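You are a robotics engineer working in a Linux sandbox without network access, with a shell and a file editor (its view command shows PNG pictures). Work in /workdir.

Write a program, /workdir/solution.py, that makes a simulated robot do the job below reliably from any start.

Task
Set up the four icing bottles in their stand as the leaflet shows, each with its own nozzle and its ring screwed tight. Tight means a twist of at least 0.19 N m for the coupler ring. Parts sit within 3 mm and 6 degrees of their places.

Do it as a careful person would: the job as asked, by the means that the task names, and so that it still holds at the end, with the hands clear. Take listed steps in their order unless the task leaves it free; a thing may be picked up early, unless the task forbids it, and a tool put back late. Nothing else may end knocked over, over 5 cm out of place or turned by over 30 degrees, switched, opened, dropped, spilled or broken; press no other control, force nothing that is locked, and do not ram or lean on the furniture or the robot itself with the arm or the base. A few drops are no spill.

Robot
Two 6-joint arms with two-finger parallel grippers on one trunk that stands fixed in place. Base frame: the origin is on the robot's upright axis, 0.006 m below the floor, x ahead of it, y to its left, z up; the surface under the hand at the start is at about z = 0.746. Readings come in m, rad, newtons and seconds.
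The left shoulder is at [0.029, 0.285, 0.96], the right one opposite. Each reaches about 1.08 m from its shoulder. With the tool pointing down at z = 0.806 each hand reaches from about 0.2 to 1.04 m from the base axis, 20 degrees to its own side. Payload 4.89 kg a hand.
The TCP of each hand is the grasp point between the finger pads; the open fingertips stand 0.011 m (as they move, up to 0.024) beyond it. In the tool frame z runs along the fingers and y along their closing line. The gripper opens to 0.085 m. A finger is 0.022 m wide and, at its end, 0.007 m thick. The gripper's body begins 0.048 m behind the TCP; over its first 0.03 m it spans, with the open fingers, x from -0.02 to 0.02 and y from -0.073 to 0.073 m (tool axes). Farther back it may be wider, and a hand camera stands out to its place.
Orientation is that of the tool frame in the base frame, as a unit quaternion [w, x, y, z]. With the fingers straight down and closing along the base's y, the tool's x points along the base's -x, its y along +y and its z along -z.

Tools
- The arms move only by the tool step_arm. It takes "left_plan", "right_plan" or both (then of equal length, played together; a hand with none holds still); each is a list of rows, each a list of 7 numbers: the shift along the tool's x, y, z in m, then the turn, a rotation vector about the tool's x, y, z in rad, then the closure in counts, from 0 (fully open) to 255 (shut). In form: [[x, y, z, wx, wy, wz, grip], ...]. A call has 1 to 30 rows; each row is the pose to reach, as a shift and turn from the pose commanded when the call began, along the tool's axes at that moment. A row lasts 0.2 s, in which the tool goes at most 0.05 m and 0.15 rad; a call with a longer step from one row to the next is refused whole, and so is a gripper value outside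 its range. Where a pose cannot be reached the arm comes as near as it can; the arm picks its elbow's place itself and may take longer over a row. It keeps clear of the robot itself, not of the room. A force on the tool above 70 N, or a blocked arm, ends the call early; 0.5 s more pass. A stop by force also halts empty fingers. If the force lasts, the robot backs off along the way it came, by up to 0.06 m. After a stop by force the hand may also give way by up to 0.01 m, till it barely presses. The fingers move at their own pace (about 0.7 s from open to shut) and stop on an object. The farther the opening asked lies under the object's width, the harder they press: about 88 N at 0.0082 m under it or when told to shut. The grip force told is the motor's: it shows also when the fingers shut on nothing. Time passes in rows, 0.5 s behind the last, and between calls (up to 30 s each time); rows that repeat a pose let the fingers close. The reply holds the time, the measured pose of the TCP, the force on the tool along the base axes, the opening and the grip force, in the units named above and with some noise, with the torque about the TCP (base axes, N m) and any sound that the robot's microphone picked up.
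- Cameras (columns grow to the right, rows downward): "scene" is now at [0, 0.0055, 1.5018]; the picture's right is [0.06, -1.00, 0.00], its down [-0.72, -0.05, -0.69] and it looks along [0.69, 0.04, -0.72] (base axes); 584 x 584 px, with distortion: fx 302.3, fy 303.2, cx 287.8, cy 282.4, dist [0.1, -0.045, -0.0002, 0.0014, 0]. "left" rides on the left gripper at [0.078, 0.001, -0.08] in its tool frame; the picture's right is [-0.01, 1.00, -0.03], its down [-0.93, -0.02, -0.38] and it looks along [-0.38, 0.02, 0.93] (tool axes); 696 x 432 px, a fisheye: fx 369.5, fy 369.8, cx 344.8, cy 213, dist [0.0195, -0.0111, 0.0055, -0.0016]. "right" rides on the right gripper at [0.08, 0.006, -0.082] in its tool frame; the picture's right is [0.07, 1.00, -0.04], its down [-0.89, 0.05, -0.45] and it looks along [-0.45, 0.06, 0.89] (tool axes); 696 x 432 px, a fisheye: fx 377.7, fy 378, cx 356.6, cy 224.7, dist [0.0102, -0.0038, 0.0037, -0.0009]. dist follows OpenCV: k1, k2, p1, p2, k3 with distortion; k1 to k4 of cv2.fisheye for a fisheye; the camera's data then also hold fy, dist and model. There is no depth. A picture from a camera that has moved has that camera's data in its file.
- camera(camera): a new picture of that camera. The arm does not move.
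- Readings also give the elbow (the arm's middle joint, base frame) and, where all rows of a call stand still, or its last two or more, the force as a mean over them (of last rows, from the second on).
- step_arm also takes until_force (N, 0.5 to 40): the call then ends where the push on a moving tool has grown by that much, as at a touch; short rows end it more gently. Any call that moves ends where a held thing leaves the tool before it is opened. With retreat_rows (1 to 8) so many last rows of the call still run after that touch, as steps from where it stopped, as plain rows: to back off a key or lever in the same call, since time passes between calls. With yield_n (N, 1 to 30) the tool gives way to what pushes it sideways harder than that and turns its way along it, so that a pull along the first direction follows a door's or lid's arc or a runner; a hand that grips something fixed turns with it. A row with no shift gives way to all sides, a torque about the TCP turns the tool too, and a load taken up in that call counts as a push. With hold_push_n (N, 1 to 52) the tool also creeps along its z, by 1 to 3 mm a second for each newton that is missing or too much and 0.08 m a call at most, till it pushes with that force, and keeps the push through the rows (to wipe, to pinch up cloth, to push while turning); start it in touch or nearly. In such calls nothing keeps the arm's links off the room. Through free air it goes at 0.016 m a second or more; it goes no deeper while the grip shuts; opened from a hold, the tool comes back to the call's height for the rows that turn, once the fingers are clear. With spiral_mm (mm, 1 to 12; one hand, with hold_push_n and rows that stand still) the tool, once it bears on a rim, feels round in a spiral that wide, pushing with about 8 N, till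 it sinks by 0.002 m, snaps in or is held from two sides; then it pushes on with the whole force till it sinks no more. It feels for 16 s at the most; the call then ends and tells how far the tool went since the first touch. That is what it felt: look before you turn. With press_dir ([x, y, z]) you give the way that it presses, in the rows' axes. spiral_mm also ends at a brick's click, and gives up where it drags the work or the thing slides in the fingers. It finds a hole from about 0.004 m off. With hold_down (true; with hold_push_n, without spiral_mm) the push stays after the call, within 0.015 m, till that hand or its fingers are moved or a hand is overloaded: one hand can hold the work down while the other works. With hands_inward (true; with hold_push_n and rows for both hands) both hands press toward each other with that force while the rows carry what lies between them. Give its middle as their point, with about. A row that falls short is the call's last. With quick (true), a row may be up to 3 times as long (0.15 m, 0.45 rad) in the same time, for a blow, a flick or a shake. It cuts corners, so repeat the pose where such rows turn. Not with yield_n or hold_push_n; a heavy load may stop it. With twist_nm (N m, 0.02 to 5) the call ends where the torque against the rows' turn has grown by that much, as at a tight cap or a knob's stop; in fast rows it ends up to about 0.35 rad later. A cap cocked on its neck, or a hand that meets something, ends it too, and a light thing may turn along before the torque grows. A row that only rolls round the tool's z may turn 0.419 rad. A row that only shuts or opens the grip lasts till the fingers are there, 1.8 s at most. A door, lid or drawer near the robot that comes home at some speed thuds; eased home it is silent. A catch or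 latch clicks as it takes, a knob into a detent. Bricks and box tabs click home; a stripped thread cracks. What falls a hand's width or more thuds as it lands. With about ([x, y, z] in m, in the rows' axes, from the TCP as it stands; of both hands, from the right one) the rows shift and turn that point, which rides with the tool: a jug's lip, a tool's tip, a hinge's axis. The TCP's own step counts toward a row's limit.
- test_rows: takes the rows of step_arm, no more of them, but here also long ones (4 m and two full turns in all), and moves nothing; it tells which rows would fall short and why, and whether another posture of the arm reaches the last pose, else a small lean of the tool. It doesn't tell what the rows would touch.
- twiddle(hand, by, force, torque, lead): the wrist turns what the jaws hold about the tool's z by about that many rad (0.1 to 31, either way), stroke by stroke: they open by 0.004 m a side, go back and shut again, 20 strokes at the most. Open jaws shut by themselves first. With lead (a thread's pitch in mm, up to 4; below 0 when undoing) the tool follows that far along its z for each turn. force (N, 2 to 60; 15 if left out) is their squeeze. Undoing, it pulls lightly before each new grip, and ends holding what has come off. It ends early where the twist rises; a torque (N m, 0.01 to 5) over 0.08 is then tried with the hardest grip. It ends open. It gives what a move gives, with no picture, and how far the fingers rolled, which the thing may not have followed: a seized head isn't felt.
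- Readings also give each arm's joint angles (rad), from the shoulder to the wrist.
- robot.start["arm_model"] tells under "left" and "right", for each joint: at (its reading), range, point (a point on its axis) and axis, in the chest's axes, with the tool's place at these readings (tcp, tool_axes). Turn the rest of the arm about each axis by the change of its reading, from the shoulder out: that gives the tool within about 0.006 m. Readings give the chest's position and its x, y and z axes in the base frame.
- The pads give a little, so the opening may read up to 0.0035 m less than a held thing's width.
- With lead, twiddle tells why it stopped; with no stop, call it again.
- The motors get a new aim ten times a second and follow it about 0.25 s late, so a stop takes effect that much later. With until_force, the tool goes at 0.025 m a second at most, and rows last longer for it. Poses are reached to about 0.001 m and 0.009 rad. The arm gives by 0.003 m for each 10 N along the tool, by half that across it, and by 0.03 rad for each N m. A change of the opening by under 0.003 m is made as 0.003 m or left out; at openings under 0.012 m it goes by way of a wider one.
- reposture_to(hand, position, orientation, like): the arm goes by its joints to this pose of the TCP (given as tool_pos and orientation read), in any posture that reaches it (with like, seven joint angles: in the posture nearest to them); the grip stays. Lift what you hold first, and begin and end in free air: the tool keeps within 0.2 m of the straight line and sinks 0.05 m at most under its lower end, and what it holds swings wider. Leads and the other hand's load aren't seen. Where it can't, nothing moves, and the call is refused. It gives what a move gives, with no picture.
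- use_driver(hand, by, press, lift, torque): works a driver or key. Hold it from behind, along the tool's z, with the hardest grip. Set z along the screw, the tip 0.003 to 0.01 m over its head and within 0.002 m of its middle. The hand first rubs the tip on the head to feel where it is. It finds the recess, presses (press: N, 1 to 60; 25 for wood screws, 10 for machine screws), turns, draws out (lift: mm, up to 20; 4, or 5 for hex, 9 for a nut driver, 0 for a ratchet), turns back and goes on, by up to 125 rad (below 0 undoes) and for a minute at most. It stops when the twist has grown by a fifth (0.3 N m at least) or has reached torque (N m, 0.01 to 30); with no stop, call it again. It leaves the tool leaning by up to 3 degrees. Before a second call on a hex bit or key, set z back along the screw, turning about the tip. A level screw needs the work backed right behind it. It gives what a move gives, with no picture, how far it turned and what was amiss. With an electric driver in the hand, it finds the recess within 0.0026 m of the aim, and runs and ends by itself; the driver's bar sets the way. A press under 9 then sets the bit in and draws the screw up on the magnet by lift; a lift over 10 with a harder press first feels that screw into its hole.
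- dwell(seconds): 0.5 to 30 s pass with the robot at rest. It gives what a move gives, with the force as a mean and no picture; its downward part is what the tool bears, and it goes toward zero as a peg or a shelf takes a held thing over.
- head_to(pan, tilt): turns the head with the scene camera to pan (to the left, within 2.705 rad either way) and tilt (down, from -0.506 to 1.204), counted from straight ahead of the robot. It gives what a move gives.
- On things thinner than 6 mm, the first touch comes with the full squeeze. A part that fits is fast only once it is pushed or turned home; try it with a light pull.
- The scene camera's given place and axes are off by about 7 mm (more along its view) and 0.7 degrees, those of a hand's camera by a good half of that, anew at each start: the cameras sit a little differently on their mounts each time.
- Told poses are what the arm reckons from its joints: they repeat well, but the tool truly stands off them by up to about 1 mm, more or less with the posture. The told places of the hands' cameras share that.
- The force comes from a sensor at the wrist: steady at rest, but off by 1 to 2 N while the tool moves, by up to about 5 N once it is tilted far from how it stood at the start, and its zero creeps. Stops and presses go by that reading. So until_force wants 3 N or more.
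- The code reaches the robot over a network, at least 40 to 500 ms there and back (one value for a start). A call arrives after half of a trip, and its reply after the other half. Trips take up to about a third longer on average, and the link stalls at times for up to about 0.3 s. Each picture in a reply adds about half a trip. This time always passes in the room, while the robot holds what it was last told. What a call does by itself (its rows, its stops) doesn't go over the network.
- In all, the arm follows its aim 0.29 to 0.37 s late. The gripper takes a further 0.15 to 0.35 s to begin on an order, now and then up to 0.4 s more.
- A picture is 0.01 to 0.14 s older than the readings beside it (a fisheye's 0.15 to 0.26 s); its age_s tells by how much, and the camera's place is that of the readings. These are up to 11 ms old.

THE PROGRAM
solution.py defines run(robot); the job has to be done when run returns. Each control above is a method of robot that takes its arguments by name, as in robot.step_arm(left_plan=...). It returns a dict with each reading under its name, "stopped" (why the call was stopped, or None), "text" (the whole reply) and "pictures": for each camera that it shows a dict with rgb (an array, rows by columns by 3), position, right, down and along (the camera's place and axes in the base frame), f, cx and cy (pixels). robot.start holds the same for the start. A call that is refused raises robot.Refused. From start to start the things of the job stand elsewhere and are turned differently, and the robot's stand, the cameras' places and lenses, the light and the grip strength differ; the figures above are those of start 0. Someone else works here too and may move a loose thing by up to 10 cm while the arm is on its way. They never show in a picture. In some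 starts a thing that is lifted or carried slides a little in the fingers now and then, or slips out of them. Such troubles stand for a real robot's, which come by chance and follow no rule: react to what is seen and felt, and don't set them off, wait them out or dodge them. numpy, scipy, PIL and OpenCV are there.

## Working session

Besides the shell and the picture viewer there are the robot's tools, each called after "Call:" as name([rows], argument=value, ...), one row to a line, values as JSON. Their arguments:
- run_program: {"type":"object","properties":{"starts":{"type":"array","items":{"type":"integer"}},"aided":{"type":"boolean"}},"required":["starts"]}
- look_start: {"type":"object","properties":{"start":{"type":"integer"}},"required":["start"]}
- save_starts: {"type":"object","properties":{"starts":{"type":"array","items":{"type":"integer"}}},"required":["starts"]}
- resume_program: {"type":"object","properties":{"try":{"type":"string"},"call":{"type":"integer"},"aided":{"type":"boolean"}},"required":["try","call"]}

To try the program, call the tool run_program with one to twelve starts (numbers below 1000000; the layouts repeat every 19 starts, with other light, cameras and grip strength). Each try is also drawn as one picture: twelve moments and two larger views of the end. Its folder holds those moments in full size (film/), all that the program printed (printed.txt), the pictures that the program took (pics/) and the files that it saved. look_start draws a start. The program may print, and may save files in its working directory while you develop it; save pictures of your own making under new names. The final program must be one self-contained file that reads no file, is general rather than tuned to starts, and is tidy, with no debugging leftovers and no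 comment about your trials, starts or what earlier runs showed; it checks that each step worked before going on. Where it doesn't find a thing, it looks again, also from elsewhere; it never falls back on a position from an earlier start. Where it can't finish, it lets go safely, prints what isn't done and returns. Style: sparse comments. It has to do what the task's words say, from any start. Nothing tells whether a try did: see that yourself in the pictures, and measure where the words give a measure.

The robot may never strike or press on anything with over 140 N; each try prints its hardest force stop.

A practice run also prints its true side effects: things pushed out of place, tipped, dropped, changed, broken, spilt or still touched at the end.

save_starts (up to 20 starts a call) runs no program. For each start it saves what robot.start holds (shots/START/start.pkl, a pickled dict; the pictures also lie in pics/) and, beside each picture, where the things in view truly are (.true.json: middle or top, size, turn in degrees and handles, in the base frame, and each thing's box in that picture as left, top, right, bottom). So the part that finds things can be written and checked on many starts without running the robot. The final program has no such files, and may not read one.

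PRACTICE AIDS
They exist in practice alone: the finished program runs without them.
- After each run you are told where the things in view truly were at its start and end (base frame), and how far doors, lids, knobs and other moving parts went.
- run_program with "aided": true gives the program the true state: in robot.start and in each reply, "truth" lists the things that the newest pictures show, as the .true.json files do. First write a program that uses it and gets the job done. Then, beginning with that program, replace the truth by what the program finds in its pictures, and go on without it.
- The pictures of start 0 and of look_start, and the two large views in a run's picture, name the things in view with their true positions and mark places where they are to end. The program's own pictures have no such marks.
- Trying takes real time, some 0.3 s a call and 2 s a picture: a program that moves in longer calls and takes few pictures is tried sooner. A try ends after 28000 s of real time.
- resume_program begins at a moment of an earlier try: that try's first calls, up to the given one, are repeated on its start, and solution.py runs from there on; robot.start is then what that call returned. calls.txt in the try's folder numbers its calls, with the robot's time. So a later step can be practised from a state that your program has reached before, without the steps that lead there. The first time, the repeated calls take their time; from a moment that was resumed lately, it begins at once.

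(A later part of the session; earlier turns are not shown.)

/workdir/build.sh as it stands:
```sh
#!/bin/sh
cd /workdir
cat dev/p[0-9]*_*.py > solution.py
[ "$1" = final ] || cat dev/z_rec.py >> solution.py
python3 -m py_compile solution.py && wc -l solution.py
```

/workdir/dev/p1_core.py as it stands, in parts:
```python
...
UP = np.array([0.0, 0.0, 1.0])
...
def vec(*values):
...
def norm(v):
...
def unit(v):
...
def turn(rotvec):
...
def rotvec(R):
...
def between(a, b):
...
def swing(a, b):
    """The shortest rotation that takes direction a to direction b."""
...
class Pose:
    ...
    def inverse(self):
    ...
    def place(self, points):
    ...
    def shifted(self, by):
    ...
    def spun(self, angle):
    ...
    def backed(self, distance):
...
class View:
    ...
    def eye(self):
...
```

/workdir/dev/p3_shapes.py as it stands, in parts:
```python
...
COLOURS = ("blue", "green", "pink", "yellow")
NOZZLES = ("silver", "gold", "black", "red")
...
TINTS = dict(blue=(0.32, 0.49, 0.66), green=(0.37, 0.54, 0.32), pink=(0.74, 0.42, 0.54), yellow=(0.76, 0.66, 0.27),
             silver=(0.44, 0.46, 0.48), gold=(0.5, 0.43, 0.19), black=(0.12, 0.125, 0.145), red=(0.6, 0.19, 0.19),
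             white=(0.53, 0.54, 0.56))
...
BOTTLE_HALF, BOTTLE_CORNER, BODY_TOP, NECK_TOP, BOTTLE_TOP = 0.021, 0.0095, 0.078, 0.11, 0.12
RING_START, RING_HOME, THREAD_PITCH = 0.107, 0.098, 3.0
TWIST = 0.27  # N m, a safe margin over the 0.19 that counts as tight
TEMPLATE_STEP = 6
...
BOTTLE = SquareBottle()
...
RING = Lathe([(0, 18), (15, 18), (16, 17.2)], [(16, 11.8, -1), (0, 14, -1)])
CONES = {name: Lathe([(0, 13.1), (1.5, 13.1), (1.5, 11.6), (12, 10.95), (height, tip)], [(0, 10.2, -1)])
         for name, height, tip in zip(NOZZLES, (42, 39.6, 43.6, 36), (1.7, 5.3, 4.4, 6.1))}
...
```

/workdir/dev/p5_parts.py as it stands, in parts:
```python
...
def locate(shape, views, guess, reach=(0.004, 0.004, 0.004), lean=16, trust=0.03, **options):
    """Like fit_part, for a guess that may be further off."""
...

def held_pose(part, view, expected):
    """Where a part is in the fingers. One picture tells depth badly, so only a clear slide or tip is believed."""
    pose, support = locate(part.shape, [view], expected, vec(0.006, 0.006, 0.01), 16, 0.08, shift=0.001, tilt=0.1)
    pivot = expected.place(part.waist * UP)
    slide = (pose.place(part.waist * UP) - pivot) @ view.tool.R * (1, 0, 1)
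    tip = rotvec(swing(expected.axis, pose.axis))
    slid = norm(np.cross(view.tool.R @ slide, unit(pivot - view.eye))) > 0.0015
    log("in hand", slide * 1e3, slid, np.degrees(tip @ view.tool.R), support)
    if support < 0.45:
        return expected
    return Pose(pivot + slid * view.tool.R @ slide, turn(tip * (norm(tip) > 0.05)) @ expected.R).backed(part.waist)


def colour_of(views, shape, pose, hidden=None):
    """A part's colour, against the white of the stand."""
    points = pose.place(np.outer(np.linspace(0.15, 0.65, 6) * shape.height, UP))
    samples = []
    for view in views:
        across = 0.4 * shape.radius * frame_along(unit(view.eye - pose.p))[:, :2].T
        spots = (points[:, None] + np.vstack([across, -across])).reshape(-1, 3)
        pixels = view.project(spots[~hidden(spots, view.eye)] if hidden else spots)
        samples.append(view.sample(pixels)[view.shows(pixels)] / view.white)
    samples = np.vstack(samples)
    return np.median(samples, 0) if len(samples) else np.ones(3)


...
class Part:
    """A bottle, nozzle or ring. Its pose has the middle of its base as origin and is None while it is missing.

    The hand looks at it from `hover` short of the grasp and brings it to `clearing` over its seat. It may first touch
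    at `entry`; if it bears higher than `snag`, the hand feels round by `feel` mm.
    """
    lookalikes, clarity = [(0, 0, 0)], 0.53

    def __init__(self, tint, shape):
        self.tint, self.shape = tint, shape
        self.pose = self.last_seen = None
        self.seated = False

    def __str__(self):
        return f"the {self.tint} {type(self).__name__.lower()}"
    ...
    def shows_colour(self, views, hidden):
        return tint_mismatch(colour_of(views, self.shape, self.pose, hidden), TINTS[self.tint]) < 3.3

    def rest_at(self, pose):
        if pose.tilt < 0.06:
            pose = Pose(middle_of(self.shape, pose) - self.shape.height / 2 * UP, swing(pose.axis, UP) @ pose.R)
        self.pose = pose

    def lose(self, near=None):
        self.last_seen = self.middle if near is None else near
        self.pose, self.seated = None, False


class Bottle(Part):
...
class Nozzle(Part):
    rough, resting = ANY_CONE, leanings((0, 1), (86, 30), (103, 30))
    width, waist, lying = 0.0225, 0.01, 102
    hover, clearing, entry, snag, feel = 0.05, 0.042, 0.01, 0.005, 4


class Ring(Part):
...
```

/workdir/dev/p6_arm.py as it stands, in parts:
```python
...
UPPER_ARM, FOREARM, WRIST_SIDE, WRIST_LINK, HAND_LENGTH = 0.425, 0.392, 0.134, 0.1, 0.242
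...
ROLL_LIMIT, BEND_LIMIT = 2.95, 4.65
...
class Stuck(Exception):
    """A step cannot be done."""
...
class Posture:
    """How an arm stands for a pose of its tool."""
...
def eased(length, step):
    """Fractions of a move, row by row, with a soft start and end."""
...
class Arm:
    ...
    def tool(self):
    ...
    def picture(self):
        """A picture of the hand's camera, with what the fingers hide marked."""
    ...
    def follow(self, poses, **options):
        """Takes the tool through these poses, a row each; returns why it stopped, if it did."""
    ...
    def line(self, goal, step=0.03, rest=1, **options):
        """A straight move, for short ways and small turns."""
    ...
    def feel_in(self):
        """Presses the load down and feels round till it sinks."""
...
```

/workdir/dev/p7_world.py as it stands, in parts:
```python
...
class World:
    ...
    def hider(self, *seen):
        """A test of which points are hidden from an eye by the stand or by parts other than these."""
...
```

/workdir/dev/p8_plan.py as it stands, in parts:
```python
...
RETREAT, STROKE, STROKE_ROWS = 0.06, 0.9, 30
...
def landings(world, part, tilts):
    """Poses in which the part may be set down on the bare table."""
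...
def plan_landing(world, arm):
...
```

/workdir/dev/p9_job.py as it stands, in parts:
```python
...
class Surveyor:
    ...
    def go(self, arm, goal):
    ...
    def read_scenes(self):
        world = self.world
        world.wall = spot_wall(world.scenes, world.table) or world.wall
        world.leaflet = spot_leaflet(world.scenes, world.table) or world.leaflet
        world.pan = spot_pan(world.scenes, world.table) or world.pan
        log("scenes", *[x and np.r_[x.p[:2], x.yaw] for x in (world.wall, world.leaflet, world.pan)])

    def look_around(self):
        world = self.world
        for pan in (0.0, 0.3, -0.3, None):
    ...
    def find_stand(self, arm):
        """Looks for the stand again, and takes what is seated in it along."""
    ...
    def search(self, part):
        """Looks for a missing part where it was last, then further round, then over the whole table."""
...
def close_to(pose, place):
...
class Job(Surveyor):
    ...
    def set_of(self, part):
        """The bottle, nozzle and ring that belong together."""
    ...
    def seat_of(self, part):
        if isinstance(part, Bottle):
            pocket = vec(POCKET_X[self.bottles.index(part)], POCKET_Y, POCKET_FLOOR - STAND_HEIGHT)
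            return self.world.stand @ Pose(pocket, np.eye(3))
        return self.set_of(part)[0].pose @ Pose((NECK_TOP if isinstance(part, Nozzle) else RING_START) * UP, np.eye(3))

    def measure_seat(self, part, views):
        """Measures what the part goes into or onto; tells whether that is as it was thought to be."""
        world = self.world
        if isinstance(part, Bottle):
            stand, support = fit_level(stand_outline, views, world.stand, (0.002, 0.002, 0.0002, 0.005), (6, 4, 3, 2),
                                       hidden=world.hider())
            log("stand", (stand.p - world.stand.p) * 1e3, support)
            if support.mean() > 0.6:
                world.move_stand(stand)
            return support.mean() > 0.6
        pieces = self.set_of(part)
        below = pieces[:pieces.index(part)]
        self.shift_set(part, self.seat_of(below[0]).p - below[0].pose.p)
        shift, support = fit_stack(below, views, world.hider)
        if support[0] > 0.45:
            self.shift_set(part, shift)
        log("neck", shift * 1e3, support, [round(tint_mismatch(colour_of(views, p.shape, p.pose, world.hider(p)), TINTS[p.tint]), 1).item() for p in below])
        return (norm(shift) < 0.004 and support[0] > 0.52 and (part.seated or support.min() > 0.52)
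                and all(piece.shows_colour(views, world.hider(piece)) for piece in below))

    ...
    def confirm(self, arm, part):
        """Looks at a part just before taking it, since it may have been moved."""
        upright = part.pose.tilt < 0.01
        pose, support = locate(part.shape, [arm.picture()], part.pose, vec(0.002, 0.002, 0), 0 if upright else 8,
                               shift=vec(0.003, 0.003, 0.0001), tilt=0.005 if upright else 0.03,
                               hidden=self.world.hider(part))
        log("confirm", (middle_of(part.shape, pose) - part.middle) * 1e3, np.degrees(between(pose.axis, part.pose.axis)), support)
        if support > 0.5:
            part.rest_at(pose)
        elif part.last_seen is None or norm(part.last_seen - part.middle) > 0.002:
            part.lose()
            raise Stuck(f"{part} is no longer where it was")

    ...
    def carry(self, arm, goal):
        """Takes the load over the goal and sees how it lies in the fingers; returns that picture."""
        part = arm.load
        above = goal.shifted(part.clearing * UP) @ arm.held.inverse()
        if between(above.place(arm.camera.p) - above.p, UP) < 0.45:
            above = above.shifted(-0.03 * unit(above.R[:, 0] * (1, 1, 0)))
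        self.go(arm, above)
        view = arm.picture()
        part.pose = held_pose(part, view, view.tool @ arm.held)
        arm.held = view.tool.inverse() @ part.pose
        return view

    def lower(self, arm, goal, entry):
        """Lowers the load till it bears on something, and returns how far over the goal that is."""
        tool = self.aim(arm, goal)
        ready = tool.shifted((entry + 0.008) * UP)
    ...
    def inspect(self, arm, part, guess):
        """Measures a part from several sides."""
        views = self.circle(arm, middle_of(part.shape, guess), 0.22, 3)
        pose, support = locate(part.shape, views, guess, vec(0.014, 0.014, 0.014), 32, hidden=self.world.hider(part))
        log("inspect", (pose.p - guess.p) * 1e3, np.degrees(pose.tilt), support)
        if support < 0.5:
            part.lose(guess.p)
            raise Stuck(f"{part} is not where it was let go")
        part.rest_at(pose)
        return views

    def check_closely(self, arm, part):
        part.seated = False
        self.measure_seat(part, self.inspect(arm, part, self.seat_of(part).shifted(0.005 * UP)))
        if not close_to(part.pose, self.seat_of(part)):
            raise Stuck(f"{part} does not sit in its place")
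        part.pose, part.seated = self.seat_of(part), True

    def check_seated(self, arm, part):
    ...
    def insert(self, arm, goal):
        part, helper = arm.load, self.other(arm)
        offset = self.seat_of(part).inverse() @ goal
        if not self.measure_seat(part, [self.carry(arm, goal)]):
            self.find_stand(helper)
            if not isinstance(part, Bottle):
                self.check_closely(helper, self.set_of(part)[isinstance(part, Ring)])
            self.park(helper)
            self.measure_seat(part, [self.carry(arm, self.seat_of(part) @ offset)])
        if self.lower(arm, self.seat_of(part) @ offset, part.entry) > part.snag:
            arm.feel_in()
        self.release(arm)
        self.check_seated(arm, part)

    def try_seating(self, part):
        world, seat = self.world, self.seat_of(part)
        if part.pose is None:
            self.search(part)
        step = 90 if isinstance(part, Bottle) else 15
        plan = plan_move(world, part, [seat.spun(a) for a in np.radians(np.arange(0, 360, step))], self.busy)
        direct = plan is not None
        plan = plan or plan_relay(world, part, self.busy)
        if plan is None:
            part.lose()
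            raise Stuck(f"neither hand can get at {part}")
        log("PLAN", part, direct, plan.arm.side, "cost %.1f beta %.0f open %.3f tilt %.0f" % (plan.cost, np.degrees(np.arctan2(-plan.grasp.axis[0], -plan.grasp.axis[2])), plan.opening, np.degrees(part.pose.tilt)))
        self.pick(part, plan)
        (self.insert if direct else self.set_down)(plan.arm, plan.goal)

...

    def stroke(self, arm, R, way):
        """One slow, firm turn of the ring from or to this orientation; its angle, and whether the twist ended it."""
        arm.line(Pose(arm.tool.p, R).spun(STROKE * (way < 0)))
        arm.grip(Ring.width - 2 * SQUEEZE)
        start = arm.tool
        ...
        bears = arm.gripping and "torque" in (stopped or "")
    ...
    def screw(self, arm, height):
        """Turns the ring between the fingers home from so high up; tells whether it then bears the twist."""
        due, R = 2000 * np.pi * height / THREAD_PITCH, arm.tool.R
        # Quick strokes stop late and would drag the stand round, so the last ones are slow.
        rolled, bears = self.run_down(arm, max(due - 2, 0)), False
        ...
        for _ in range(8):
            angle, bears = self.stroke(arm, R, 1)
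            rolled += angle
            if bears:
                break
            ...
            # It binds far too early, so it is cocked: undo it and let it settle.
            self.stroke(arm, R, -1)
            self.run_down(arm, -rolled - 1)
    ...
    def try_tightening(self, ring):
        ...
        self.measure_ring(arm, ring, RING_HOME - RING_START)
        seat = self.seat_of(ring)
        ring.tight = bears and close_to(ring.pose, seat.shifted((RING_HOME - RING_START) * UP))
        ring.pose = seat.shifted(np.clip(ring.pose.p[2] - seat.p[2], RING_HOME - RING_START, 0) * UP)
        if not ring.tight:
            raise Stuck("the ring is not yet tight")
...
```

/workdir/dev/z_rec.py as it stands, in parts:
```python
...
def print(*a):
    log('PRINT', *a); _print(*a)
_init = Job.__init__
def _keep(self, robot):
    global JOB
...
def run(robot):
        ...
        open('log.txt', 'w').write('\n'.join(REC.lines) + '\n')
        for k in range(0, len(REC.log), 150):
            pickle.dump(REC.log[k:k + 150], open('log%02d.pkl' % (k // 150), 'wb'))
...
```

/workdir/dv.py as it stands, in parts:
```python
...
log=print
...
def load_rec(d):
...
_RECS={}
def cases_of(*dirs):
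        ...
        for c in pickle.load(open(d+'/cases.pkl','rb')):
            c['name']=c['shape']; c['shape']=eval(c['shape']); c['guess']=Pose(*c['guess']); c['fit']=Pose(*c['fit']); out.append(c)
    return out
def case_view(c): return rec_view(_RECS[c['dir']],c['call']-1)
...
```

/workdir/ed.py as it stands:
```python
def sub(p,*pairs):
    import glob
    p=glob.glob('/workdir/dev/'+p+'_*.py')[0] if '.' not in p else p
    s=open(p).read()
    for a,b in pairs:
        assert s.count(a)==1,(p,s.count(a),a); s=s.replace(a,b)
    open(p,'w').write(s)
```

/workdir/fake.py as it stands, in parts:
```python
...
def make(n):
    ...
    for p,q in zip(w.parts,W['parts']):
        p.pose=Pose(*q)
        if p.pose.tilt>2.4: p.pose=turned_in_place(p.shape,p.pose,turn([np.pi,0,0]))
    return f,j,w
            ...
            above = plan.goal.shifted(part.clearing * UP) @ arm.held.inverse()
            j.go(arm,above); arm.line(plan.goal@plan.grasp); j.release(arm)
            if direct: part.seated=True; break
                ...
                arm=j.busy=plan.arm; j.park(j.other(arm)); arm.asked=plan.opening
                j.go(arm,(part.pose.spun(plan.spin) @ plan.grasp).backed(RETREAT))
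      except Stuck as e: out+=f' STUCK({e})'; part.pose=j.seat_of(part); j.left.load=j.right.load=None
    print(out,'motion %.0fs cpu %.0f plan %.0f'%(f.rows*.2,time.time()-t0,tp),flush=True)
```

```bash
cd /workdir && cat > lo.py <<'E'
import sys,re
from dv import *
Z={'bottle':[],'nozzle':[],'ring':[]}
for d in sys.argv[1:]:
    R=None
    for l in open(d+'/log.txt'):
        m=re.search(r'PLAN the \w+ (\w+) (\w+) (\w+) .*beta (\S+)',l)
        if m: kind,side,beta=m[1],m[3],m[4]
        m=re.search(r'lowered \[(.*?)\]',l)
        if m: z=float(m[1].split()[2]); Z[kind].append(z)
        m=re.match(r'\[(\d+)\] feel (.*?) \[',l)
        if m:
            R=R or load_rec(d); i=int(m[1]); dp=(np.array(R['log'][i-1][2][side+'_tool_pos'])-R['log'][i-2][2][side+'_tool_pos'])*1e3
            print(d[5:],i,kind,'b'+beta,'z %.1f'%z,'feel moved',dp.round(1),R['log'][i-1][2]['text'].split('\n')[-1][-90:])
for k in Z: print(k,np.percentile(Z[k],[0,5,25,50,75,85,95,100]).round(1))
E
python3 lo.py runs/013* runs/018*; grep -B4 slipped runs/013_start112/log.txt runs/011_start13/log.txt | cut -c1-150
```

```text
013_start102 362 ring b-0 z 3.6 feel moved [ 1.6 -0.6 -4.1] head pan, tilt: [0.122, 0.682]
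013_start105 96 bottle b15 z 26.7 feel moved [ -0.4   0.2 -25.4] ank and bears again, or is held from two sides; the commanded pose is now the measured one
013_start105 289 ring b-15 z 4.6 feel moved [ 1.2 -0.3 -3.1] head pan, tilt: [0.106, 0.782]
013_start106 213 ring b-0 z 3.8 feel moved [ 5.2  1.1 -2.5] head pan, tilt: [-0.049, 0.866]
013_start106 284 ring b-0 z 5.1 feel moved [ 1.5 -4.9 -3.7] head pan, tilt: [-0.049, 0.866]
013_start107 193 ring b-0 z 3.8 feel moved [ 1.8 -1.5 -4.8] head pan, tilt: [0.066, 0.948]
013_start112 177 bottle b-45 z 26.6 feel moved [  0.4  -2.4 -26.1] ank and bears again, or is held from two sides; the commanded pose is now the measured one
013_start113 216 ring b-0 z 43.0 feel moved [ 0.5  0.1 -1. ] head pan, tilt: [0.093, 0.873]
013_start113 315 ring b-0 z 4.0 feel moved [  0.4  -3.5 -19.2] ank and bears again, or is held from two sides; the commanded pose is now the measured one
013_start98 142 nozzle b90 z 9.7 feel moved [ 0.5  0.4 -1. ] head pan, tilt: [0.098, 0.771]
013_start99 113 bottle b30 z 6.7 feel moved [-1.8  0.7 -0.3] head pan, tilt: [0.152, 0.819]
013_start99 190 ring b-0 z 3.8 feel moved [ 3.2  0.5 -0.9] head pan, tilt: [0.152, 0.819]
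013_start99 230 ring b-0 z 3.8 feel moved [-0.2  0.7  0.1] head pan, tilt: [0.152, 0.819]
018_start100 75 bottle b-15 z 25.3 feel moved [  1.2   0.  -25.9] head pan, tilt: [0.108, 0.887]
018_start102 338 ring b-0 z 3.3 feel moved [ 0.  -1.3 -2.7] head pan, tilt: [0.122, 0.682]
018_start106 130 nozzle b-30 z 11.3 feel moved [ -1.1  -5.1 -12.7] ank and bears again, or is held from two sides; the commanded pose is now the measured one
018_start106 322 ring b-0 z 3.4 feel moved [ 0.9 -2.2 -2.6] head pan, tilt: [-0.049, 0.866]
018_start106 358 ring b-15 z 3.1 feel moved [-1.   0.8 -3. ] head pan, tilt: [-0.049, 0.866]
018_start109 275 ring b-0 z 4.4 feel moved [-0.9  0.7 -4.4] head pan, tilt: [0.038, 0.663]
018_start56 343 ring b30 z 6.1 feel moved [-0.9  0.6 -5.1] head pan, tilt: [-0.009, 0.791]
018_start77 270 ring b-0 z 3.2 feel moved [ 0.3 -1.9 -1.5] head pan, tilt: [0.218, 0.719]
018_start87 308 ring b-0 z 3.7 feel moved [ 0.8 -0.8 -2.8] head pan, tilt: [-0.086, 0.873]
bottle [-1.9 -0.2  0.2  0.6  0.9  1.2  4.  26.7]
nozzle [-2.  -0.9 -0.4 -0.   0.5  0.9  1.7 11.3]
ring [-0.7 -0.2  0.6  1.4  3.1  3.6  4.5 43. ]
runs/013_start112/log.txt-[146] confirm [ 0.3552  0.4203 -0.0099] 0.126 0.876
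runs/013_start112/log.txt-[148] descended [ 0.4335 -0.3324 -0.1842] None [-0.1  0.3 -0.5]
runs/013_start112/log.txt-[150] gripped 0.041 27.2 [ 0.1  0.5 -0.4]
runs/013_start112/log.txt-[152] TEXT stopped in row 5 (left hand): the held thing left the tool; the commanded pose is now the measured one
runs/013_start112/log.txt:[152] PRINT Trying again: the green bottle slipped out of the fingers.
--
runs/011_start13/log.txt-[85] PLAN the pink bottle True left cost 0.9 beta -0 open 0.055 tilt 0
runs/011_start13/log.txt-[87] confirm [-0.0612 -0.2044 -0.0112] 0.252 0.864
runs/011_start13/log.txt-[89] descended [-0.1584 -0.5906 -0.375 ] None [-0.6 -0.3  0.8]
runs/011_start13/log.txt-[91] gripped 0.042 13.5 [0.9 0.  0.8]
runs/011_start13/log.txt:[92] PRINT Trying again: the pink bottle slipped out of the fingers.
```

```bash
cd /workdir && cat > t16.py <<'E'
from t15 import *
for i,c in enumerate(C):
    v,t,h=c['view'],c['t'],c['h']
    tip=np.degrees(between(c['fit'].axis,c['guess'].axis)); tt=t.get('tilt',0)
    if tip>2.5 or abs(tt-np.degrees(c['guess'].tilt))>2.5:
        p,s=locate(c['shape'],[v],c['guess'],vec(0.006, 0.006, 0.01),0,0.08,shift=0.001,tilt=0.002)
        print(i,c['dir'][5:],c['call'],c['name'][-8:],'true',tt,'exp %.0f fit %.0f tip %.1f sup %.2f fixed %.2f'%(np.degrees(c['guess'].tilt),np.degrees(c['fit'].tilt),tip,c['support'],s),'sight angle %.0f'%np.degrees(between(c['guess'].axis,v.eye-c['guess'].p)),((t['centre']-p.place(h*UP))@v.tool.R*1e3).round(1))
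E
python3 t16.py
```

```text
5 013_start102 227 ["gold"] true 1 exp 0 fit 3 tip 2.7 sup 0.98 fixed 0.95 sight angle 64 [ 0.4 -0.8  0.3]
7 013_start102 267 S["red"] true 0 exp 0 fit 3 tip 3.4 sup 0.85 fixed 0.75 sight angle 64 [ 0.1 -0.8 -0.7]
16 013_start104 167 "black"] true 14 exp 12 fit 16 tip 4.4 sup 0.69 fixed 0.67 sight angle 46 [0.9 0.  0.1]
26 013_start105 193 S["red"] true 0 exp 0 fit 3 tip 3.1 sup 0.79 fixed 0.56 sight angle 50 [ 1.3 -0.1 -0.3]
32 013_start106 129 silver"] true 1 exp 0 fit 4 tip 3.8 sup 0.91 fixed 0.87 sight angle 62 [ 0.2  0.  -0.4]
34 013_start106 162 "black"] true 6 exp 0 fit 7 tip 7.1 sup 0.69 fixed 0.56 sight angle 109 [ 4.3 -0.  -6.8]
35 013_start106 186 S["red"] true 13 exp 12 fit 12 tip 3.5 sup 0.77 fixed 0.74 sight angle 125 [-3.  -0.6  4.3]
54 013_start110 212 S["red"] true 0 exp 0 fit 3 tip 2.5 sup 0.79 fixed 0.61 sight angle 46 [ 0.1  0.3 -1.1]
57 013_start112 173 BOTTLE true 3 exp 0 fit 4 tip 3.3 sup 0.71 fixed 0.50 sight angle 57 [ 4.6 -0.1  0.6]
60 013_start112 227 silver"] true 1 exp 0 fit 3 tip 2.8 sup 1.00 fixed 0.91 sight angle 61 [ 0.1 -0.9 -0.1]
63 013_start112 272 S["red"] true 1 exp 0 fit 3 tip 3.2 sup 0.73 fixed 0.70 sight angle 36 [-0.  -1.5  0.6]
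64 013_start112 287 RING true 6 exp 0 fit 5 tip 5.5 sup 0.79 fixed 0.64 sight angle 11 [0.3 0.1 0.4]
69 013_start113 127 silver"] true 4 exp 0 fit 4 tip 4.0 sup 0.62 fixed 0.64 sight angle 109 [ 0.8 -0.   1.6]
81 013_start96 167 S["red"] true 0 exp 0 fit 3 tip 3.4 sup 0.70 fixed 0.59 sight angle 49 [0.3 0.2 0.1]
90 013_start99 171 S["red"] true 0 exp 0 fit 3 tip 2.6 sup 0.71 fixed 0.64 sight angle 48 [ 0.6 -0.8 -1.4]
101 018_start102 217 S["red"] true 1 exp 0 fit 4 tip 4.0 sup 0.84 fixed 0.74 sight angle 64 [ 0.2 -1.1 -0.4]
110 018_start106 126 silver"] true 0 exp 0 fit 13 tip 13.0 sup 0.91 fixed 0.89 sight angle 62 [ 1.9 -0.9 -1.5]
113 018_start106 185 "black"] true 3 exp 0 fit 3 tip 3.0 sup 0.69 fixed 0.49 sight angle 109 [-0.3 -0.3 -0.7]
124 018_start109 127 silver"] true 0 exp 0 fit 3 tip 3.0 sup 0.89 fixed 0.89 sight angle 61 [-0.1 -0.7  0.6]
128 018_start109 221 S["red"] true 0 exp 0 fit 4 tip 4.2 sup 0.77 fixed 0.73 sight angle 22 [ 0.2  0.4 -0.5]
129 018_start109 238 S["red"] true 4 exp 0 fit 1 tip 1.2 sup 0.80 fixed 0.77 sight angle 26 [ 1.4 -0.5  0.3]
```

```bash
cd /workdir && python3 - <<'E'
from ed import sub
s=open('dev/p5_parts.py').read()
a=s.index('def held_pose'); b=s.index('def colour_of')
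s=s[:a]+'''def held_pose(part, view, expected):
    """Where a part is in the fingers. One picture tells depth badly, so a slide is taken to be mostly downward."""
    steady, tipped = (locate(part.shape, [view], expected, vec(0.006, 0.006, 0.01), lean, 0.08, shift=0.001, tilt=tilt)
                      for lean, tilt in ((0, 0.001), (16, 0.1)))
    pose, support = tipped if tipped[1] > steady[1] + 0.08 else steady
    if support < 0.45:
        return expected
    pivot = expected.place(part.waist * UP)
    across = unit(np.cross(view.tool.R[:, 1], pivot - view.eye))
    seen = (pose.place(part.waist * UP) - pivot) @ across
    way = across + 5 * across[2] * UP
    tip = rotvec(swing(expected.axis, pose.axis))
    log("in hand", seen * 1e3, np.degrees(tip @ view.tool.R), support)
    return Pose(pivot + (abs(seen) > 0.0012) * seen * way / (way @ across),
                turn(tip * (norm(tip) > 0.04)) @ expected.R).backed(part.waist)


'''+s[b:]
open('dev/p5_parts.py','w').write(s)
E
cat > t16.py <<'E'
from t15 import *
import dv,sys
S=[]
for i,c in list(enumerate(C))[int(sys.argv[1])::2]:
    v,t,h=c['view'],c['t'],c['h']
    part=(Bottle if c['name']=='BOTTLE' else Ring if c['name']=='RING' else Nozzle)('x',c['shape'])
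    L=[0,0,0,0]
    def lg(*a): L[:]=a
    dv.log=lg
    p=held_pose(part,v,c['guess']); S.append(L[1])
    e0=(t['centre']-c['guess'].place(h*UP))*1e3; e=(t['centre']-p.place(h*UP))*1e3
    if norm(e-e0)>.3 or norm(e[:2])>1.8: print(i,c['name'][-8:],'seen %.1f sup %.2f'%(L[1],L[3]),'tilt',t.get('tilt',0),'%.0f'%np.degrees(p.tilt),'horiz %.1f -> %.1f vert %.1f -> %.1f'%(norm(e0[:2]),norm(e[:2]),e0[2],e[2]))
print(np.percentile(S,[0,5,25,50,75,95,100]))
E
(python3 t16.py 0 > v/a.txt & python3 t16.py 1 > v/b.txt; wait); cat v/a.txt v/b.txt
```

```text
10 BOTTLE seen 1.5 sup 0.74 tilt 0 0 horiz 1.1 -> 1.0 vert -1.3 -> 0.3
26 S["red"] seen -0.1 sup 0.79 tilt 0 3 horiz 1.1 -> 1.1 vert -0.2 -> -0.2
34 "black"] seen -1.1 sup 0.69 tilt 6 7 horiz 0.5 -> 1.9 vert 0.6 -> 0.7
54 S["red"] seen -1.0 sup 0.79 tilt 0 3 horiz 0.6 -> 0.4 vert 1.6 -> 1.6
60 silver"] seen -0.8 sup 1.00 tilt 1 3 horiz 0.8 -> 1.0 vert 0.5 -> 0.5
[-1.1457 -1.0081 -0.6598 -0.2376  0.2648  0.9083  1.5037]
3 BOTTLE seen 0.2 sup 0.75 tilt 1 0 horiz 1.9 -> 1.9 vert -0.4 -> -0.4
7 S["red"] seen -0.0 sup 0.85 tilt 0 3 horiz 0.5 -> 0.3 vert 0.5 -> 0.5
9 BOTTLE seen 1.4 sup 0.75 tilt 1 0 horiz 0.7 -> 0.6 vert -1.8 -> -0.2
23 silver"] seen 1.4 sup 0.87 tilt 1 0 horiz 1.9 -> 1.8 vert -0.4 -> 1.0
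31 BOTTLE seen 1.0 sup 0.70 tilt 1 1 horiz 1.9 -> 1.9 vert -0.7 -> -0.7
57 BOTTLE seen 3.6 sup 0.71 tilt 3 4 horiz 1.6 -> 2.3 vert -3.8 -> -0.2
81 S["red"] seen -0.7 sup 0.70 tilt 0 3 horiz 0.8 -> 1.0 vert -0.3 -> -0.3
101 S["red"] seen -0.2 sup 0.84 tilt 1 4 horiz 0.8 -> 0.5 vert 0.2 -> 0.2
113 "black"] seen -0.6 sup 0.69 tilt 3 3 horiz 0.2 -> 0.5 vert 1.0 -> 1.0
125 ["gold"] seen 1.7 sup 0.74 tilt 12 12 horiz 0.4 -> 0.4 vert -2.6 -> -0.8
[-1.1155 -0.9202 -0.4251 -0.1276  0.3011  1.2574  3.6423]
```

```bash
cd /workdir && python3 - <<'E'
from ed import sub
sub('p6',('''        self.possible = (0.24 < self.span < UPPER_ARM + FOREARM - 0.008 and abs(self.roll) < ROLL_LIMIT and bend < BEND_LIMIT
                         and -1.2 < arm.sign * self.lean < 0.97 and -1.75 < self.pitch < 1.3 and centre @ out > 0.2)
''','''        self.excess = vec(*(max(low - value, value - high, 0) for low, value, high in (
            (0.24, self.span, UPPER_ARM + FOREARM - 0.008), (-ROLL_LIMIT, self.roll, ROLL_LIMIT), (-1, bend, BEND_LIMIT),
            (-1.2, arm.sign * self.lean, 0.97), (-1.75, self.pitch, 1.3), (0.2, centre @ out, np.inf))))
'''),
('''    def settle(self''','''    def roll_to(self, goal):
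        """Rolls the tool to the goal's orientation, the way round that the wrist allows."""
        start = self.tool
        by = Posture(self, start).roll - Posture(self, goal).roll
        return self.follow([start.spun(s * by) for s in eased(abs(by), 0.13)]) or self.line(goal)

    def settle(self'''))
sub('p7',('''        postures = [(i, posture) for i, posture in postures if posture.possible]
''','''        leeway = 1.2 * Posture(arm, arm.tool).excess
        postures = [(i, posture) for i, posture in postures if np.all(posture.excess <= leeway)]
'''),
('''        ends[0] = ends[0] if ends[0] > -1 else 0.01
''',''),
('''                if part.pose is not None and part not in seen:''','''                if part.known and part not in seen:'''))
sub('p8',("if posture and posture.possible:","if posture and not posture.excess.any():"),
("landings(world, arm.load, (0, arm.load.lying))","landings(world, arm.load, (0, arm.load.lying, -arm.load.lying))"))
E
grep -n "possible\|pose is None\|pose is not None\|last_seen\|\.lose(" dev/p*.py
```

```text
dev/p5_parts.py:157:        self.pose = self.last_seen = None
dev/p5_parts.py:186:        self.last_seen = self.middle if near is None else near
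dev/p5_parts.py:228:            moved = 0.03 if part.pose is None else min(norm(pose.p - part.pose.p), 0.04)
dev/p6_arm.py:160:            part.lose(self.tool.p)
dev/p7_world.py:36:            if part.pose is not None and part not in skip:
dev/p9_job.py:165:                  and (part.pose is None or norm(area[:, :2] - part.middle[:2]).min() < 0.025)]
dev/p9_job.py:166:        certain = [part for part in world.parts if part.pose is not None and part not in sought]
dev/p9_job.py:176:        near = world.pan.p if part.last_seen is None else part.last_seen
dev/p9_job.py:178:        for middle, reach in [(near, 0.11), (near, 0.22)] * (part.last_seen is not None) + [(p, 0.2) for p in patches]:
dev/p9_job.py:181:            if part.pose is not None:
dev/p9_job.py:197:            if part.pose is None:
dev/p9_job.py:263:        elif part.last_seen is None or norm(part.last_seen - part.middle) > 0.002:
dev/p9_job.py:264:            part.lose()
dev/p9_job.py:288:        part.lose()
dev/p9_job.py:343:            part.lose(guess.p)
dev/p9_job.py:382:        if part.pose is None:
dev/p9_job.py:389:            part.lose()
dev/p9_job.py:406:                    part.lose()
```

```bash
cd /workdir && cat > t17.py <<'E'
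from dv import *
import os,dv
for f in sorted(glob.glob('runs/01[38]*/cases.pkl')):
    d=os.path.dirname(f); out=[]
    for c in cases_of(d):
        if c['where'] in('carry','check_seated','measure_ring') and c['k']>3:
            R=dv._RECS[d]; v=case_view(c); v.white=R['kept']['whites'][R['log'][c['call']-1][1]['camera']]
            w=World([]); w.stand=Pose(*c['stand']); w.parts=[Bottle(x,BOTTLE) for x in COLOURS]+[Nozzle(m,CONES[m]) for m in NOZZLES]+[Ring('white',RING) for _ in COLOURS]
            for p,q in zip(w.parts,c['parts']): p.pose=q and Pose(*q); p.known=bool(q)
            w.parts[c['k']].pose=c['guess']
            b=w.parts[c['k']%4]
            col=colour_of([v],BOTTLE,b.pose,w.hider(b))
            ch=lambda x:(x/np.sum(x)-1/3)
            cs=[unit(ch(col))@unit(ch(vec(*TINTS[t]))) for t in COLOURS]
            out.append((cs[c['k']%4],norm(ch(col)),np.argmax(cs)==c['k']%4,b.tint,c['call'],col.round(2)))
    dv._RECS.clear()
    print(d[5:],len(out),'min cos %.2f min chroma %.3f'%(min(o[0] for o in out),min(o[1] for o in out)),[o[3:] for o in out if o[0]<.8])
E
python3 t17.py
```

```text
013_start102 9 min cos 0.24 min chroma 0.009 [('green', 233, array([0.39, 0.38, 0.37], dtype=float32))]
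013_start104 9 min cos -0.83 min chroma 0.001 [('blue', 137, array([1.02, 1.02, 1.02], dtype=float32)), ('green', 152, array([1.09, 1.08, 1.07], dtype=float32)), ('green', 158, array([1.05, 1.04, 1.03], dtype=float32))]
013_start105 9 min cos 0.98 min chroma 0.062 []
013_start106 9 min cos 0.37 min chroma 0.000 [('green', 151, array([1.02, 0.99, 0.94], dtype=float32))]
013_start107 9 min cos 0.76 min chroma 0.004 [('green', 150, array([0.83, 0.83, 0.81], dtype=float32))]Traceback (most recent call last):
  File "/workdir/t17.py", line 17, in <module>
    print(d[5:],len(out),'min cos %.2f min chroma %.3f'%(min(o[0] for o in out),min(o[1] for o in out)),[o[3:] for o in out if o[0]<.8])
                                                         ~~~^^^^^^^^^^^^^^^^^^^
ValueError: min() iterable argument is empty
```

```bash
cd /workdir && python3 - <<'E'
from ed import sub
sub('p5',('''    """A bottle, nozzle or ring. Its pose has the middle of its base as origin and is None while it is missing.
''','''    """A bottle, nozzle or ring. Its pose has the middle of its base as origin; unless `known`, that is only a guess.
'''),
('''        self.seated = False

    def __str__''','''        self.known = self.seated = False

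    def __str__'''),
("TINTS[self.tint]) < 3.3\n\n    def rest_at","TINTS[self.tint]) < 4.5\n\n    def rest_at"),
('''        self.pose = pose

    def lose(self, near=None):
        self.last_seen = self.middle if near is None else near
        self.pose, self.seated = None, False
''','''        self.pose, self.known = pose, True

    def lose(self):
        self.last_seen, self.known, self.seated = self.middle, False, False
'''),
("0.05, 0.042, 0.01, 0.005, 4","0.05, 0.042, 0.01, 0.003, 4"))
sub('p6',('''            part.lose(self.tool.p)
''','''            part.last_seen, part.pose, part.known = self.tool.p, None, False
            self.line(self.tool.shifted(0.06 * UP))
'''))
sub('p9',("(part.pose is None or norm(area","(not part.known or norm(area"),
("if part.pose is not None and part not in sought]","if part.known and part not in sought]"),
('''            if part.pose is not None:
                return''','''            if part.known:
                return'''),
('''            if part.pose is None:
                with suppress''','''            if not part.known:
                with suppress'''),
('''        return self.set_of(part)[0].pose @ Pose((NECK_TOP if isinstance(part, Nozzle) else RING_START) * UP, np.eye(3))
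''','''        return self.set_of(part)[0].pose @ Pose((NECK_TOP if isinstance(part, Nozzle) else RING_START) * UP, np.eye(3))

    def place_of(self, part):
        """The seat; for a ring, the nearest place along its thread."""
        seat = self.seat_of(part)
        return seat.shifted(isinstance(part, Ring) * np.clip(part.pose.p[2] - seat.p[2], RING_HOME - RING_START, 0) * UP)
'''),
("world.hider(p)), TINTS[p.tint]), 1).item() for p in below])","world.hider(p)), TINTS[p.tint]), 1).item() for p in below[1:]])"),
("world.hider(piece)) for piece in below))","world.hider(piece)) for piece in below[1:]))"),
('''        upright = part.pose.tilt < 0.01
        pose, support = locate(part.shape, [arm.picture()], part.pose, vec(0.002, 0.002, 0), 0 if upright else 8,
                               shift=vec(0.003, 0.003, 0.0001), tilt=0.005 if upright else 0.03,
                               hidden=self.world.hider(part))
''','''        pose, support = locate(part.shape, [arm.picture()], part.pose, vec(0.002, 0.002, 0), 0, 0.08,
                               shift=vec(0.002, 0.002, 0.0001), tilt=0.005, hidden=self.world.hider(part))
'''),
('''        self.go(arm, above)
        view = arm.picture()
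        part.pose = held_pose(part, view, view.tool @ arm.held)
        arm.held = view.tool.inverse() @ part.pose
        return view
''','''        self.go(arm, above)
        return self.see_load(arm)

    def see_load(self, arm):
        view = arm.picture()
        arm.load.pose = held_pose(arm.load, view, view.tool @ arm.held)
        arm.held = view.tool.inverse() @ arm.load.pose
        return view
'''),
('''        part = arm.load
        above = goal.shifted(part.clearing * UP)''','''        above = goal.shifted(arm.load.clearing * UP)'''),
('''        pose, support = locate(part.shape, views, guess, vec(0.014, 0.014, 0.014), 32, hidden=self.world.hider(part))''',
'''        pose, support = locate(part.shape, views, guess, vec(0.014, 0.014, 0.016), 32, 0.05, hidden=self.world.hider(part))'''),
("            part.lose(guess.p)\n","            part.pose = guess\n            part.lose()\n"),
('''        self.measure_seat(part, self.inspect(arm, part, self.seat_of(part).shifted(0.005 * UP)))
        if not close_to(part.pose, self.seat_of(part)):
            raise Stuck(f"{part} does not sit in its place")
        part.pose, part.seated = self.seat_of(part), True
''','''        self.measure_seat(part, self.inspect(arm, part, self.seat_of(part)))
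        if not close_to(part.pose, self.place_of(part)):
            raise Stuck(f"{part} does not sit in its place")
        part.pose, part.seated = self.place_of(part), True
'''),
('''        if self.lower(arm, self.seat_of(part) @ offset, part.entry) > part.snag:
            arm.feel_in()
''','''        goal = self.seat_of(part) @ offset
        if self.lower(arm, goal, part.entry) > part.snag:
            arm.feel_in()
            self.see_load(arm)
            log("felt", (part.pose.p - goal.p) * 1e3)
            if part.pose.p[2] - goal.p[2] > 0.55 * part.entry:
                arm.line(arm.tool.shifted(0.02 * UP), 0.012)
                raise Stuck(f"{part} does not go into its place")
'''),
('''        world, seat = self.world, self.seat_of(part)
        if part.pose is None:
            self.search(part)
        step =''','''        world = self.world
        if not part.known and part.last_seen is not None and norm((part.last_seen - self.seat_of(part).p)[:2]) < 0.04:
            self.find_stand(self.busy)
            with suppress(Stuck):
                return self.check_closely(self.busy, part)
        if not part.known:
            self.search(part)
        seat, step = self.seat_of(part),'''),
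('''    def stroke(self, arm, R, way):
        """One slow, firm turn of the ring from or to this orientation; its angle, and whether the twist ended it."""
        arm.line(Pose(arm.tool.p, R).spun(STROKE * (way < 0)))
''','''    def stroke(self, arm, first, way):
        """One slow, firm turn of the ring from or to the first grasp; its angle, and whether the twist ended it."""
        arm.roll_to(first.shifted((arm.tool.p - first.p) * UP).spun(STROKE * (way < 0)))
'''),
('''        due, R = 2000 * np.pi * height / THREAD_PITCH, arm.tool.R
''','''        due, first = 2000 * np.pi * height / THREAD_PITCH, arm.tool
'''),
('''self.stroke(arm, R, 1)
            rolled += angle
            if bears:''','''self.stroke(arm, first, 1)
            rolled += angle
            if bears or angle < STROKE / 2:'''),
("self.stroke(arm, R, -1)","self.stroke(arm, first, -1)"),
('''        seat = self.seat_of(ring)
        ring.tight = bears and close_to(ring.pose, seat.shifted((RING_HOME - RING_START) * UP))
        ring.pose = seat.shifted(np.clip(ring.pose.p[2] - seat.p[2], RING_HOME - RING_START, 0) * UP)
''','''        ring.tight = bears and close_to(ring.pose, self.seat_of(ring).shifted((RING_HOME - RING_START) * UP))
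        ring.pose = self.place_of(ring)
'''))
sub('p3',("TWIST = 0.27","TWIST = 0.28"))
E
grep -n "def try_seating" -A22 dev/p9_job.py
```

```text
392:    def try_seating(self, part):
393-        world = self.world
394-        if not part.known and part.last_seen is not None and norm((part.last_seen - self.seat_of(part).p)[:2]) < 0.04:
395-            self.find_stand(self.busy)
396-            with suppress(Stuck):
397-                return self.check_closely(self.busy, part)
398-        if not part.known:
399-            self.search(part)
400-        seat, step = self.seat_of(part), 90 if isinstance(part, Bottle) else 15
401-        plan = plan_move(world, part, [seat.spun(a) for a in np.radians(np.arange(0, 360, step))], self.busy)
402-        direct = plan is not None
403-        plan = plan or plan_relay(world, part, self.busy)
404-        if plan is None:
405-            part.lose()
406-            raise Stuck(f"neither hand can get at {part}")
407-        log("PLAN", part, direct, plan.arm.side, "cost %.1f beta %.0f open %.3f tilt %.0f" % (plan.cost, np.degrees(np.arctan2(-plan.grasp.axis[0], -plan.grasp.axis[2])), plan.opening, np.degrees(part.pose.tilt)))
408-        self.pick(part, plan)
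409-        (self.insert if direct else self.set_down)(plan.arm, plan.goal)
410-
411-    def put_aside(self):
412-        """Sets down whatever a hand still holds."""
413-        for arm in self.arms:
414-            if arm.load:
```

```bash
cd /workdir && python3 - <<'E'
from ed import sub
sub('dev/z_rec.py',('''_init = Job.__init__
''','''import inspect
CASES = []
_SH = {id(BOTTLE): 'BOTTLE', id(RING): 'RING', **{id(v): f'CONES["{k}"]' for k, v in CONES.items()}}
def _hook(fn):
    def g(shape, views, guess, *a, **k):
        r = fn(shape, views, guess, *a, **k); fr = inspect.currentframe().f_back
        while fr.f_code.co_name in ('held_pose', '<genexpr>'): fr = fr.f_back
        part = fr.f_locals.get('part') or fr.f_locals.get('ring') or (fr.f_code.co_name == 'see_load' and fr.f_locals['arm'].load)
        if 'self' in fr.f_locals and part:
            CASES.append(dict(call=len(REC.log), n=len(views), where=fr.f_code.co_name, shape=_SH[id(shape)], guess=(guess.p, guess.R), fit=(r[0].p, r[0].R), support=r[1], truth=REC.log[-1][2].get('truth'),
                stand=(JOB.world.stand.p, JOB.world.stand.R), parts=[p.pose and (p.pose.p, p.pose.R) for p in JOB.world.parts], k=JOB.world.parts.index(part)))
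        return r
    return g
fit_part = _hook(fit_part); locate = _hook(locate)
_init = Job.__init__
'''),("        for k in range(0, len(REC.log), 150):","        pickle.dump(CASES, open('cases.pkl', 'wb'))\n        for k in range(0, len(REC.log), 150):"))
sub('dv.py',("c['name']=c['shape'];","c['dir']=d; c['name']=c['shape'];"))
sub('fake.py',("p.pose=Pose(*q)\n","p.pose=Pose(*q); p.known=True\n"),
("backed(RETREAT))\n","backed(RETREAT)); t=arm.tool; arm.roll_to(t.spun(Posture(arm,t).roll+2.7)); arm.roll_to(t)\n"),
("            j.go(arm,above); arm.line","            j.go(arm,above); plan_landing(w,arm); arm.line"))
E
./build.sh; (timeout 500 python3 fake.py x 41 51 > v/a.txt & timeout 500 python3 fake.py x 56 52 > v/b.txt; wait); cat v/a.txt v/b.txt; python3 t13.py 60
```

```text
1935 solution.py
41 (L3): l[t0 b-15 c1.3 z56] l[t0 b-15 c1.3 z56] l[t0 b-0 c0.8 z58] l[t0 b-0 c0.9 z58] l[t0 b15 c3.7 z6] r[t102 b90 c9.4 d5.6] r[t103 b90 c6.9 d5.6] r[t99 b90 c6.8 d5.6] r[t0 b-0 c2.7 z2]Tr1.2 r[t0 b-0 c2.8 z2]Tr1.3 r[t0 b-0 c2.9 z2]Tr1.3 r[t0 b15 c3.9 z9]Tr1.3 motion 306s cpu 40 plan 29
51 (L13): l[t0 b-0 c0.9 z58] l[t0 b15 c1.3 z56] l[t0 b15 c1.0 z56] l[t0 b-0 c0.8 z58] r[t107 b-90 c8.2 d5.6] r[t0 b-0 c3.2 z3] r[t0 b-0 c3.2 z3] rRELAY[t100 b-105 c5.5 d2.2] r[t102 b-90 c7.6 d5.6] r[t0 b-0 c3.0 z2]Tr1.2 r[t0 b-0 c2.8 z2]Tr1.2 r[t0 b-0 c2.9 z2]Tr1.2 r[t0 b-0 c2.8 z2]Tr1.4 motion 303s cpu 49 plan 37
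56 (L18): l[t0 b-15 c1.3 z56] l[t0 b-0 c0.8 z58] l[t0 b-15 c1.1 z56] l[t0 b-0 c0.9 z58] rRELAY[t107 b-105 c4.0 d4.0] r[t102 b-90 c9.5 d5.5] r[t0 b-0 c3.3 z3] r[t0 b-0 c3.3 z3] r[t0 b-30 c4.5 z13] r[t0 b-0 c2.8 z2]Tr1.2 r[t0 b-0 c2.7 z2]Tr1.2 r[t29 b30 c2.8 z8]Tr1.4 r[t0 b-0 c2.8 z2]Tr1.2 motion 299s cpu 61 plan 50
52 (L14): l[t0 b-0 c0.9 z58] l[t0 b-0 c0.9 z58] l[t0 b15 c1.4 z56] l[t0 b-0 c0.9 z58] l[t0 b-30 c3.8 z9] r[t102 b-90 c8.2 d5.6] r[t0 b-0 c3.2 z3] r[t0 b15 c3.4 z6] r[t0 b-0 c2.7 z2]Tr1.2 r[t0 b-0 c3.2 z2]Tr1.2 r[t0 b-0 c2.8 z2]Tr1.2 r[t0 b-15 c2.9 z5]Tr1.3 motion 283s cpu 44 plan 34
60 r5/5 r8/8 l5/5 l8/8 122s cpu 4
```

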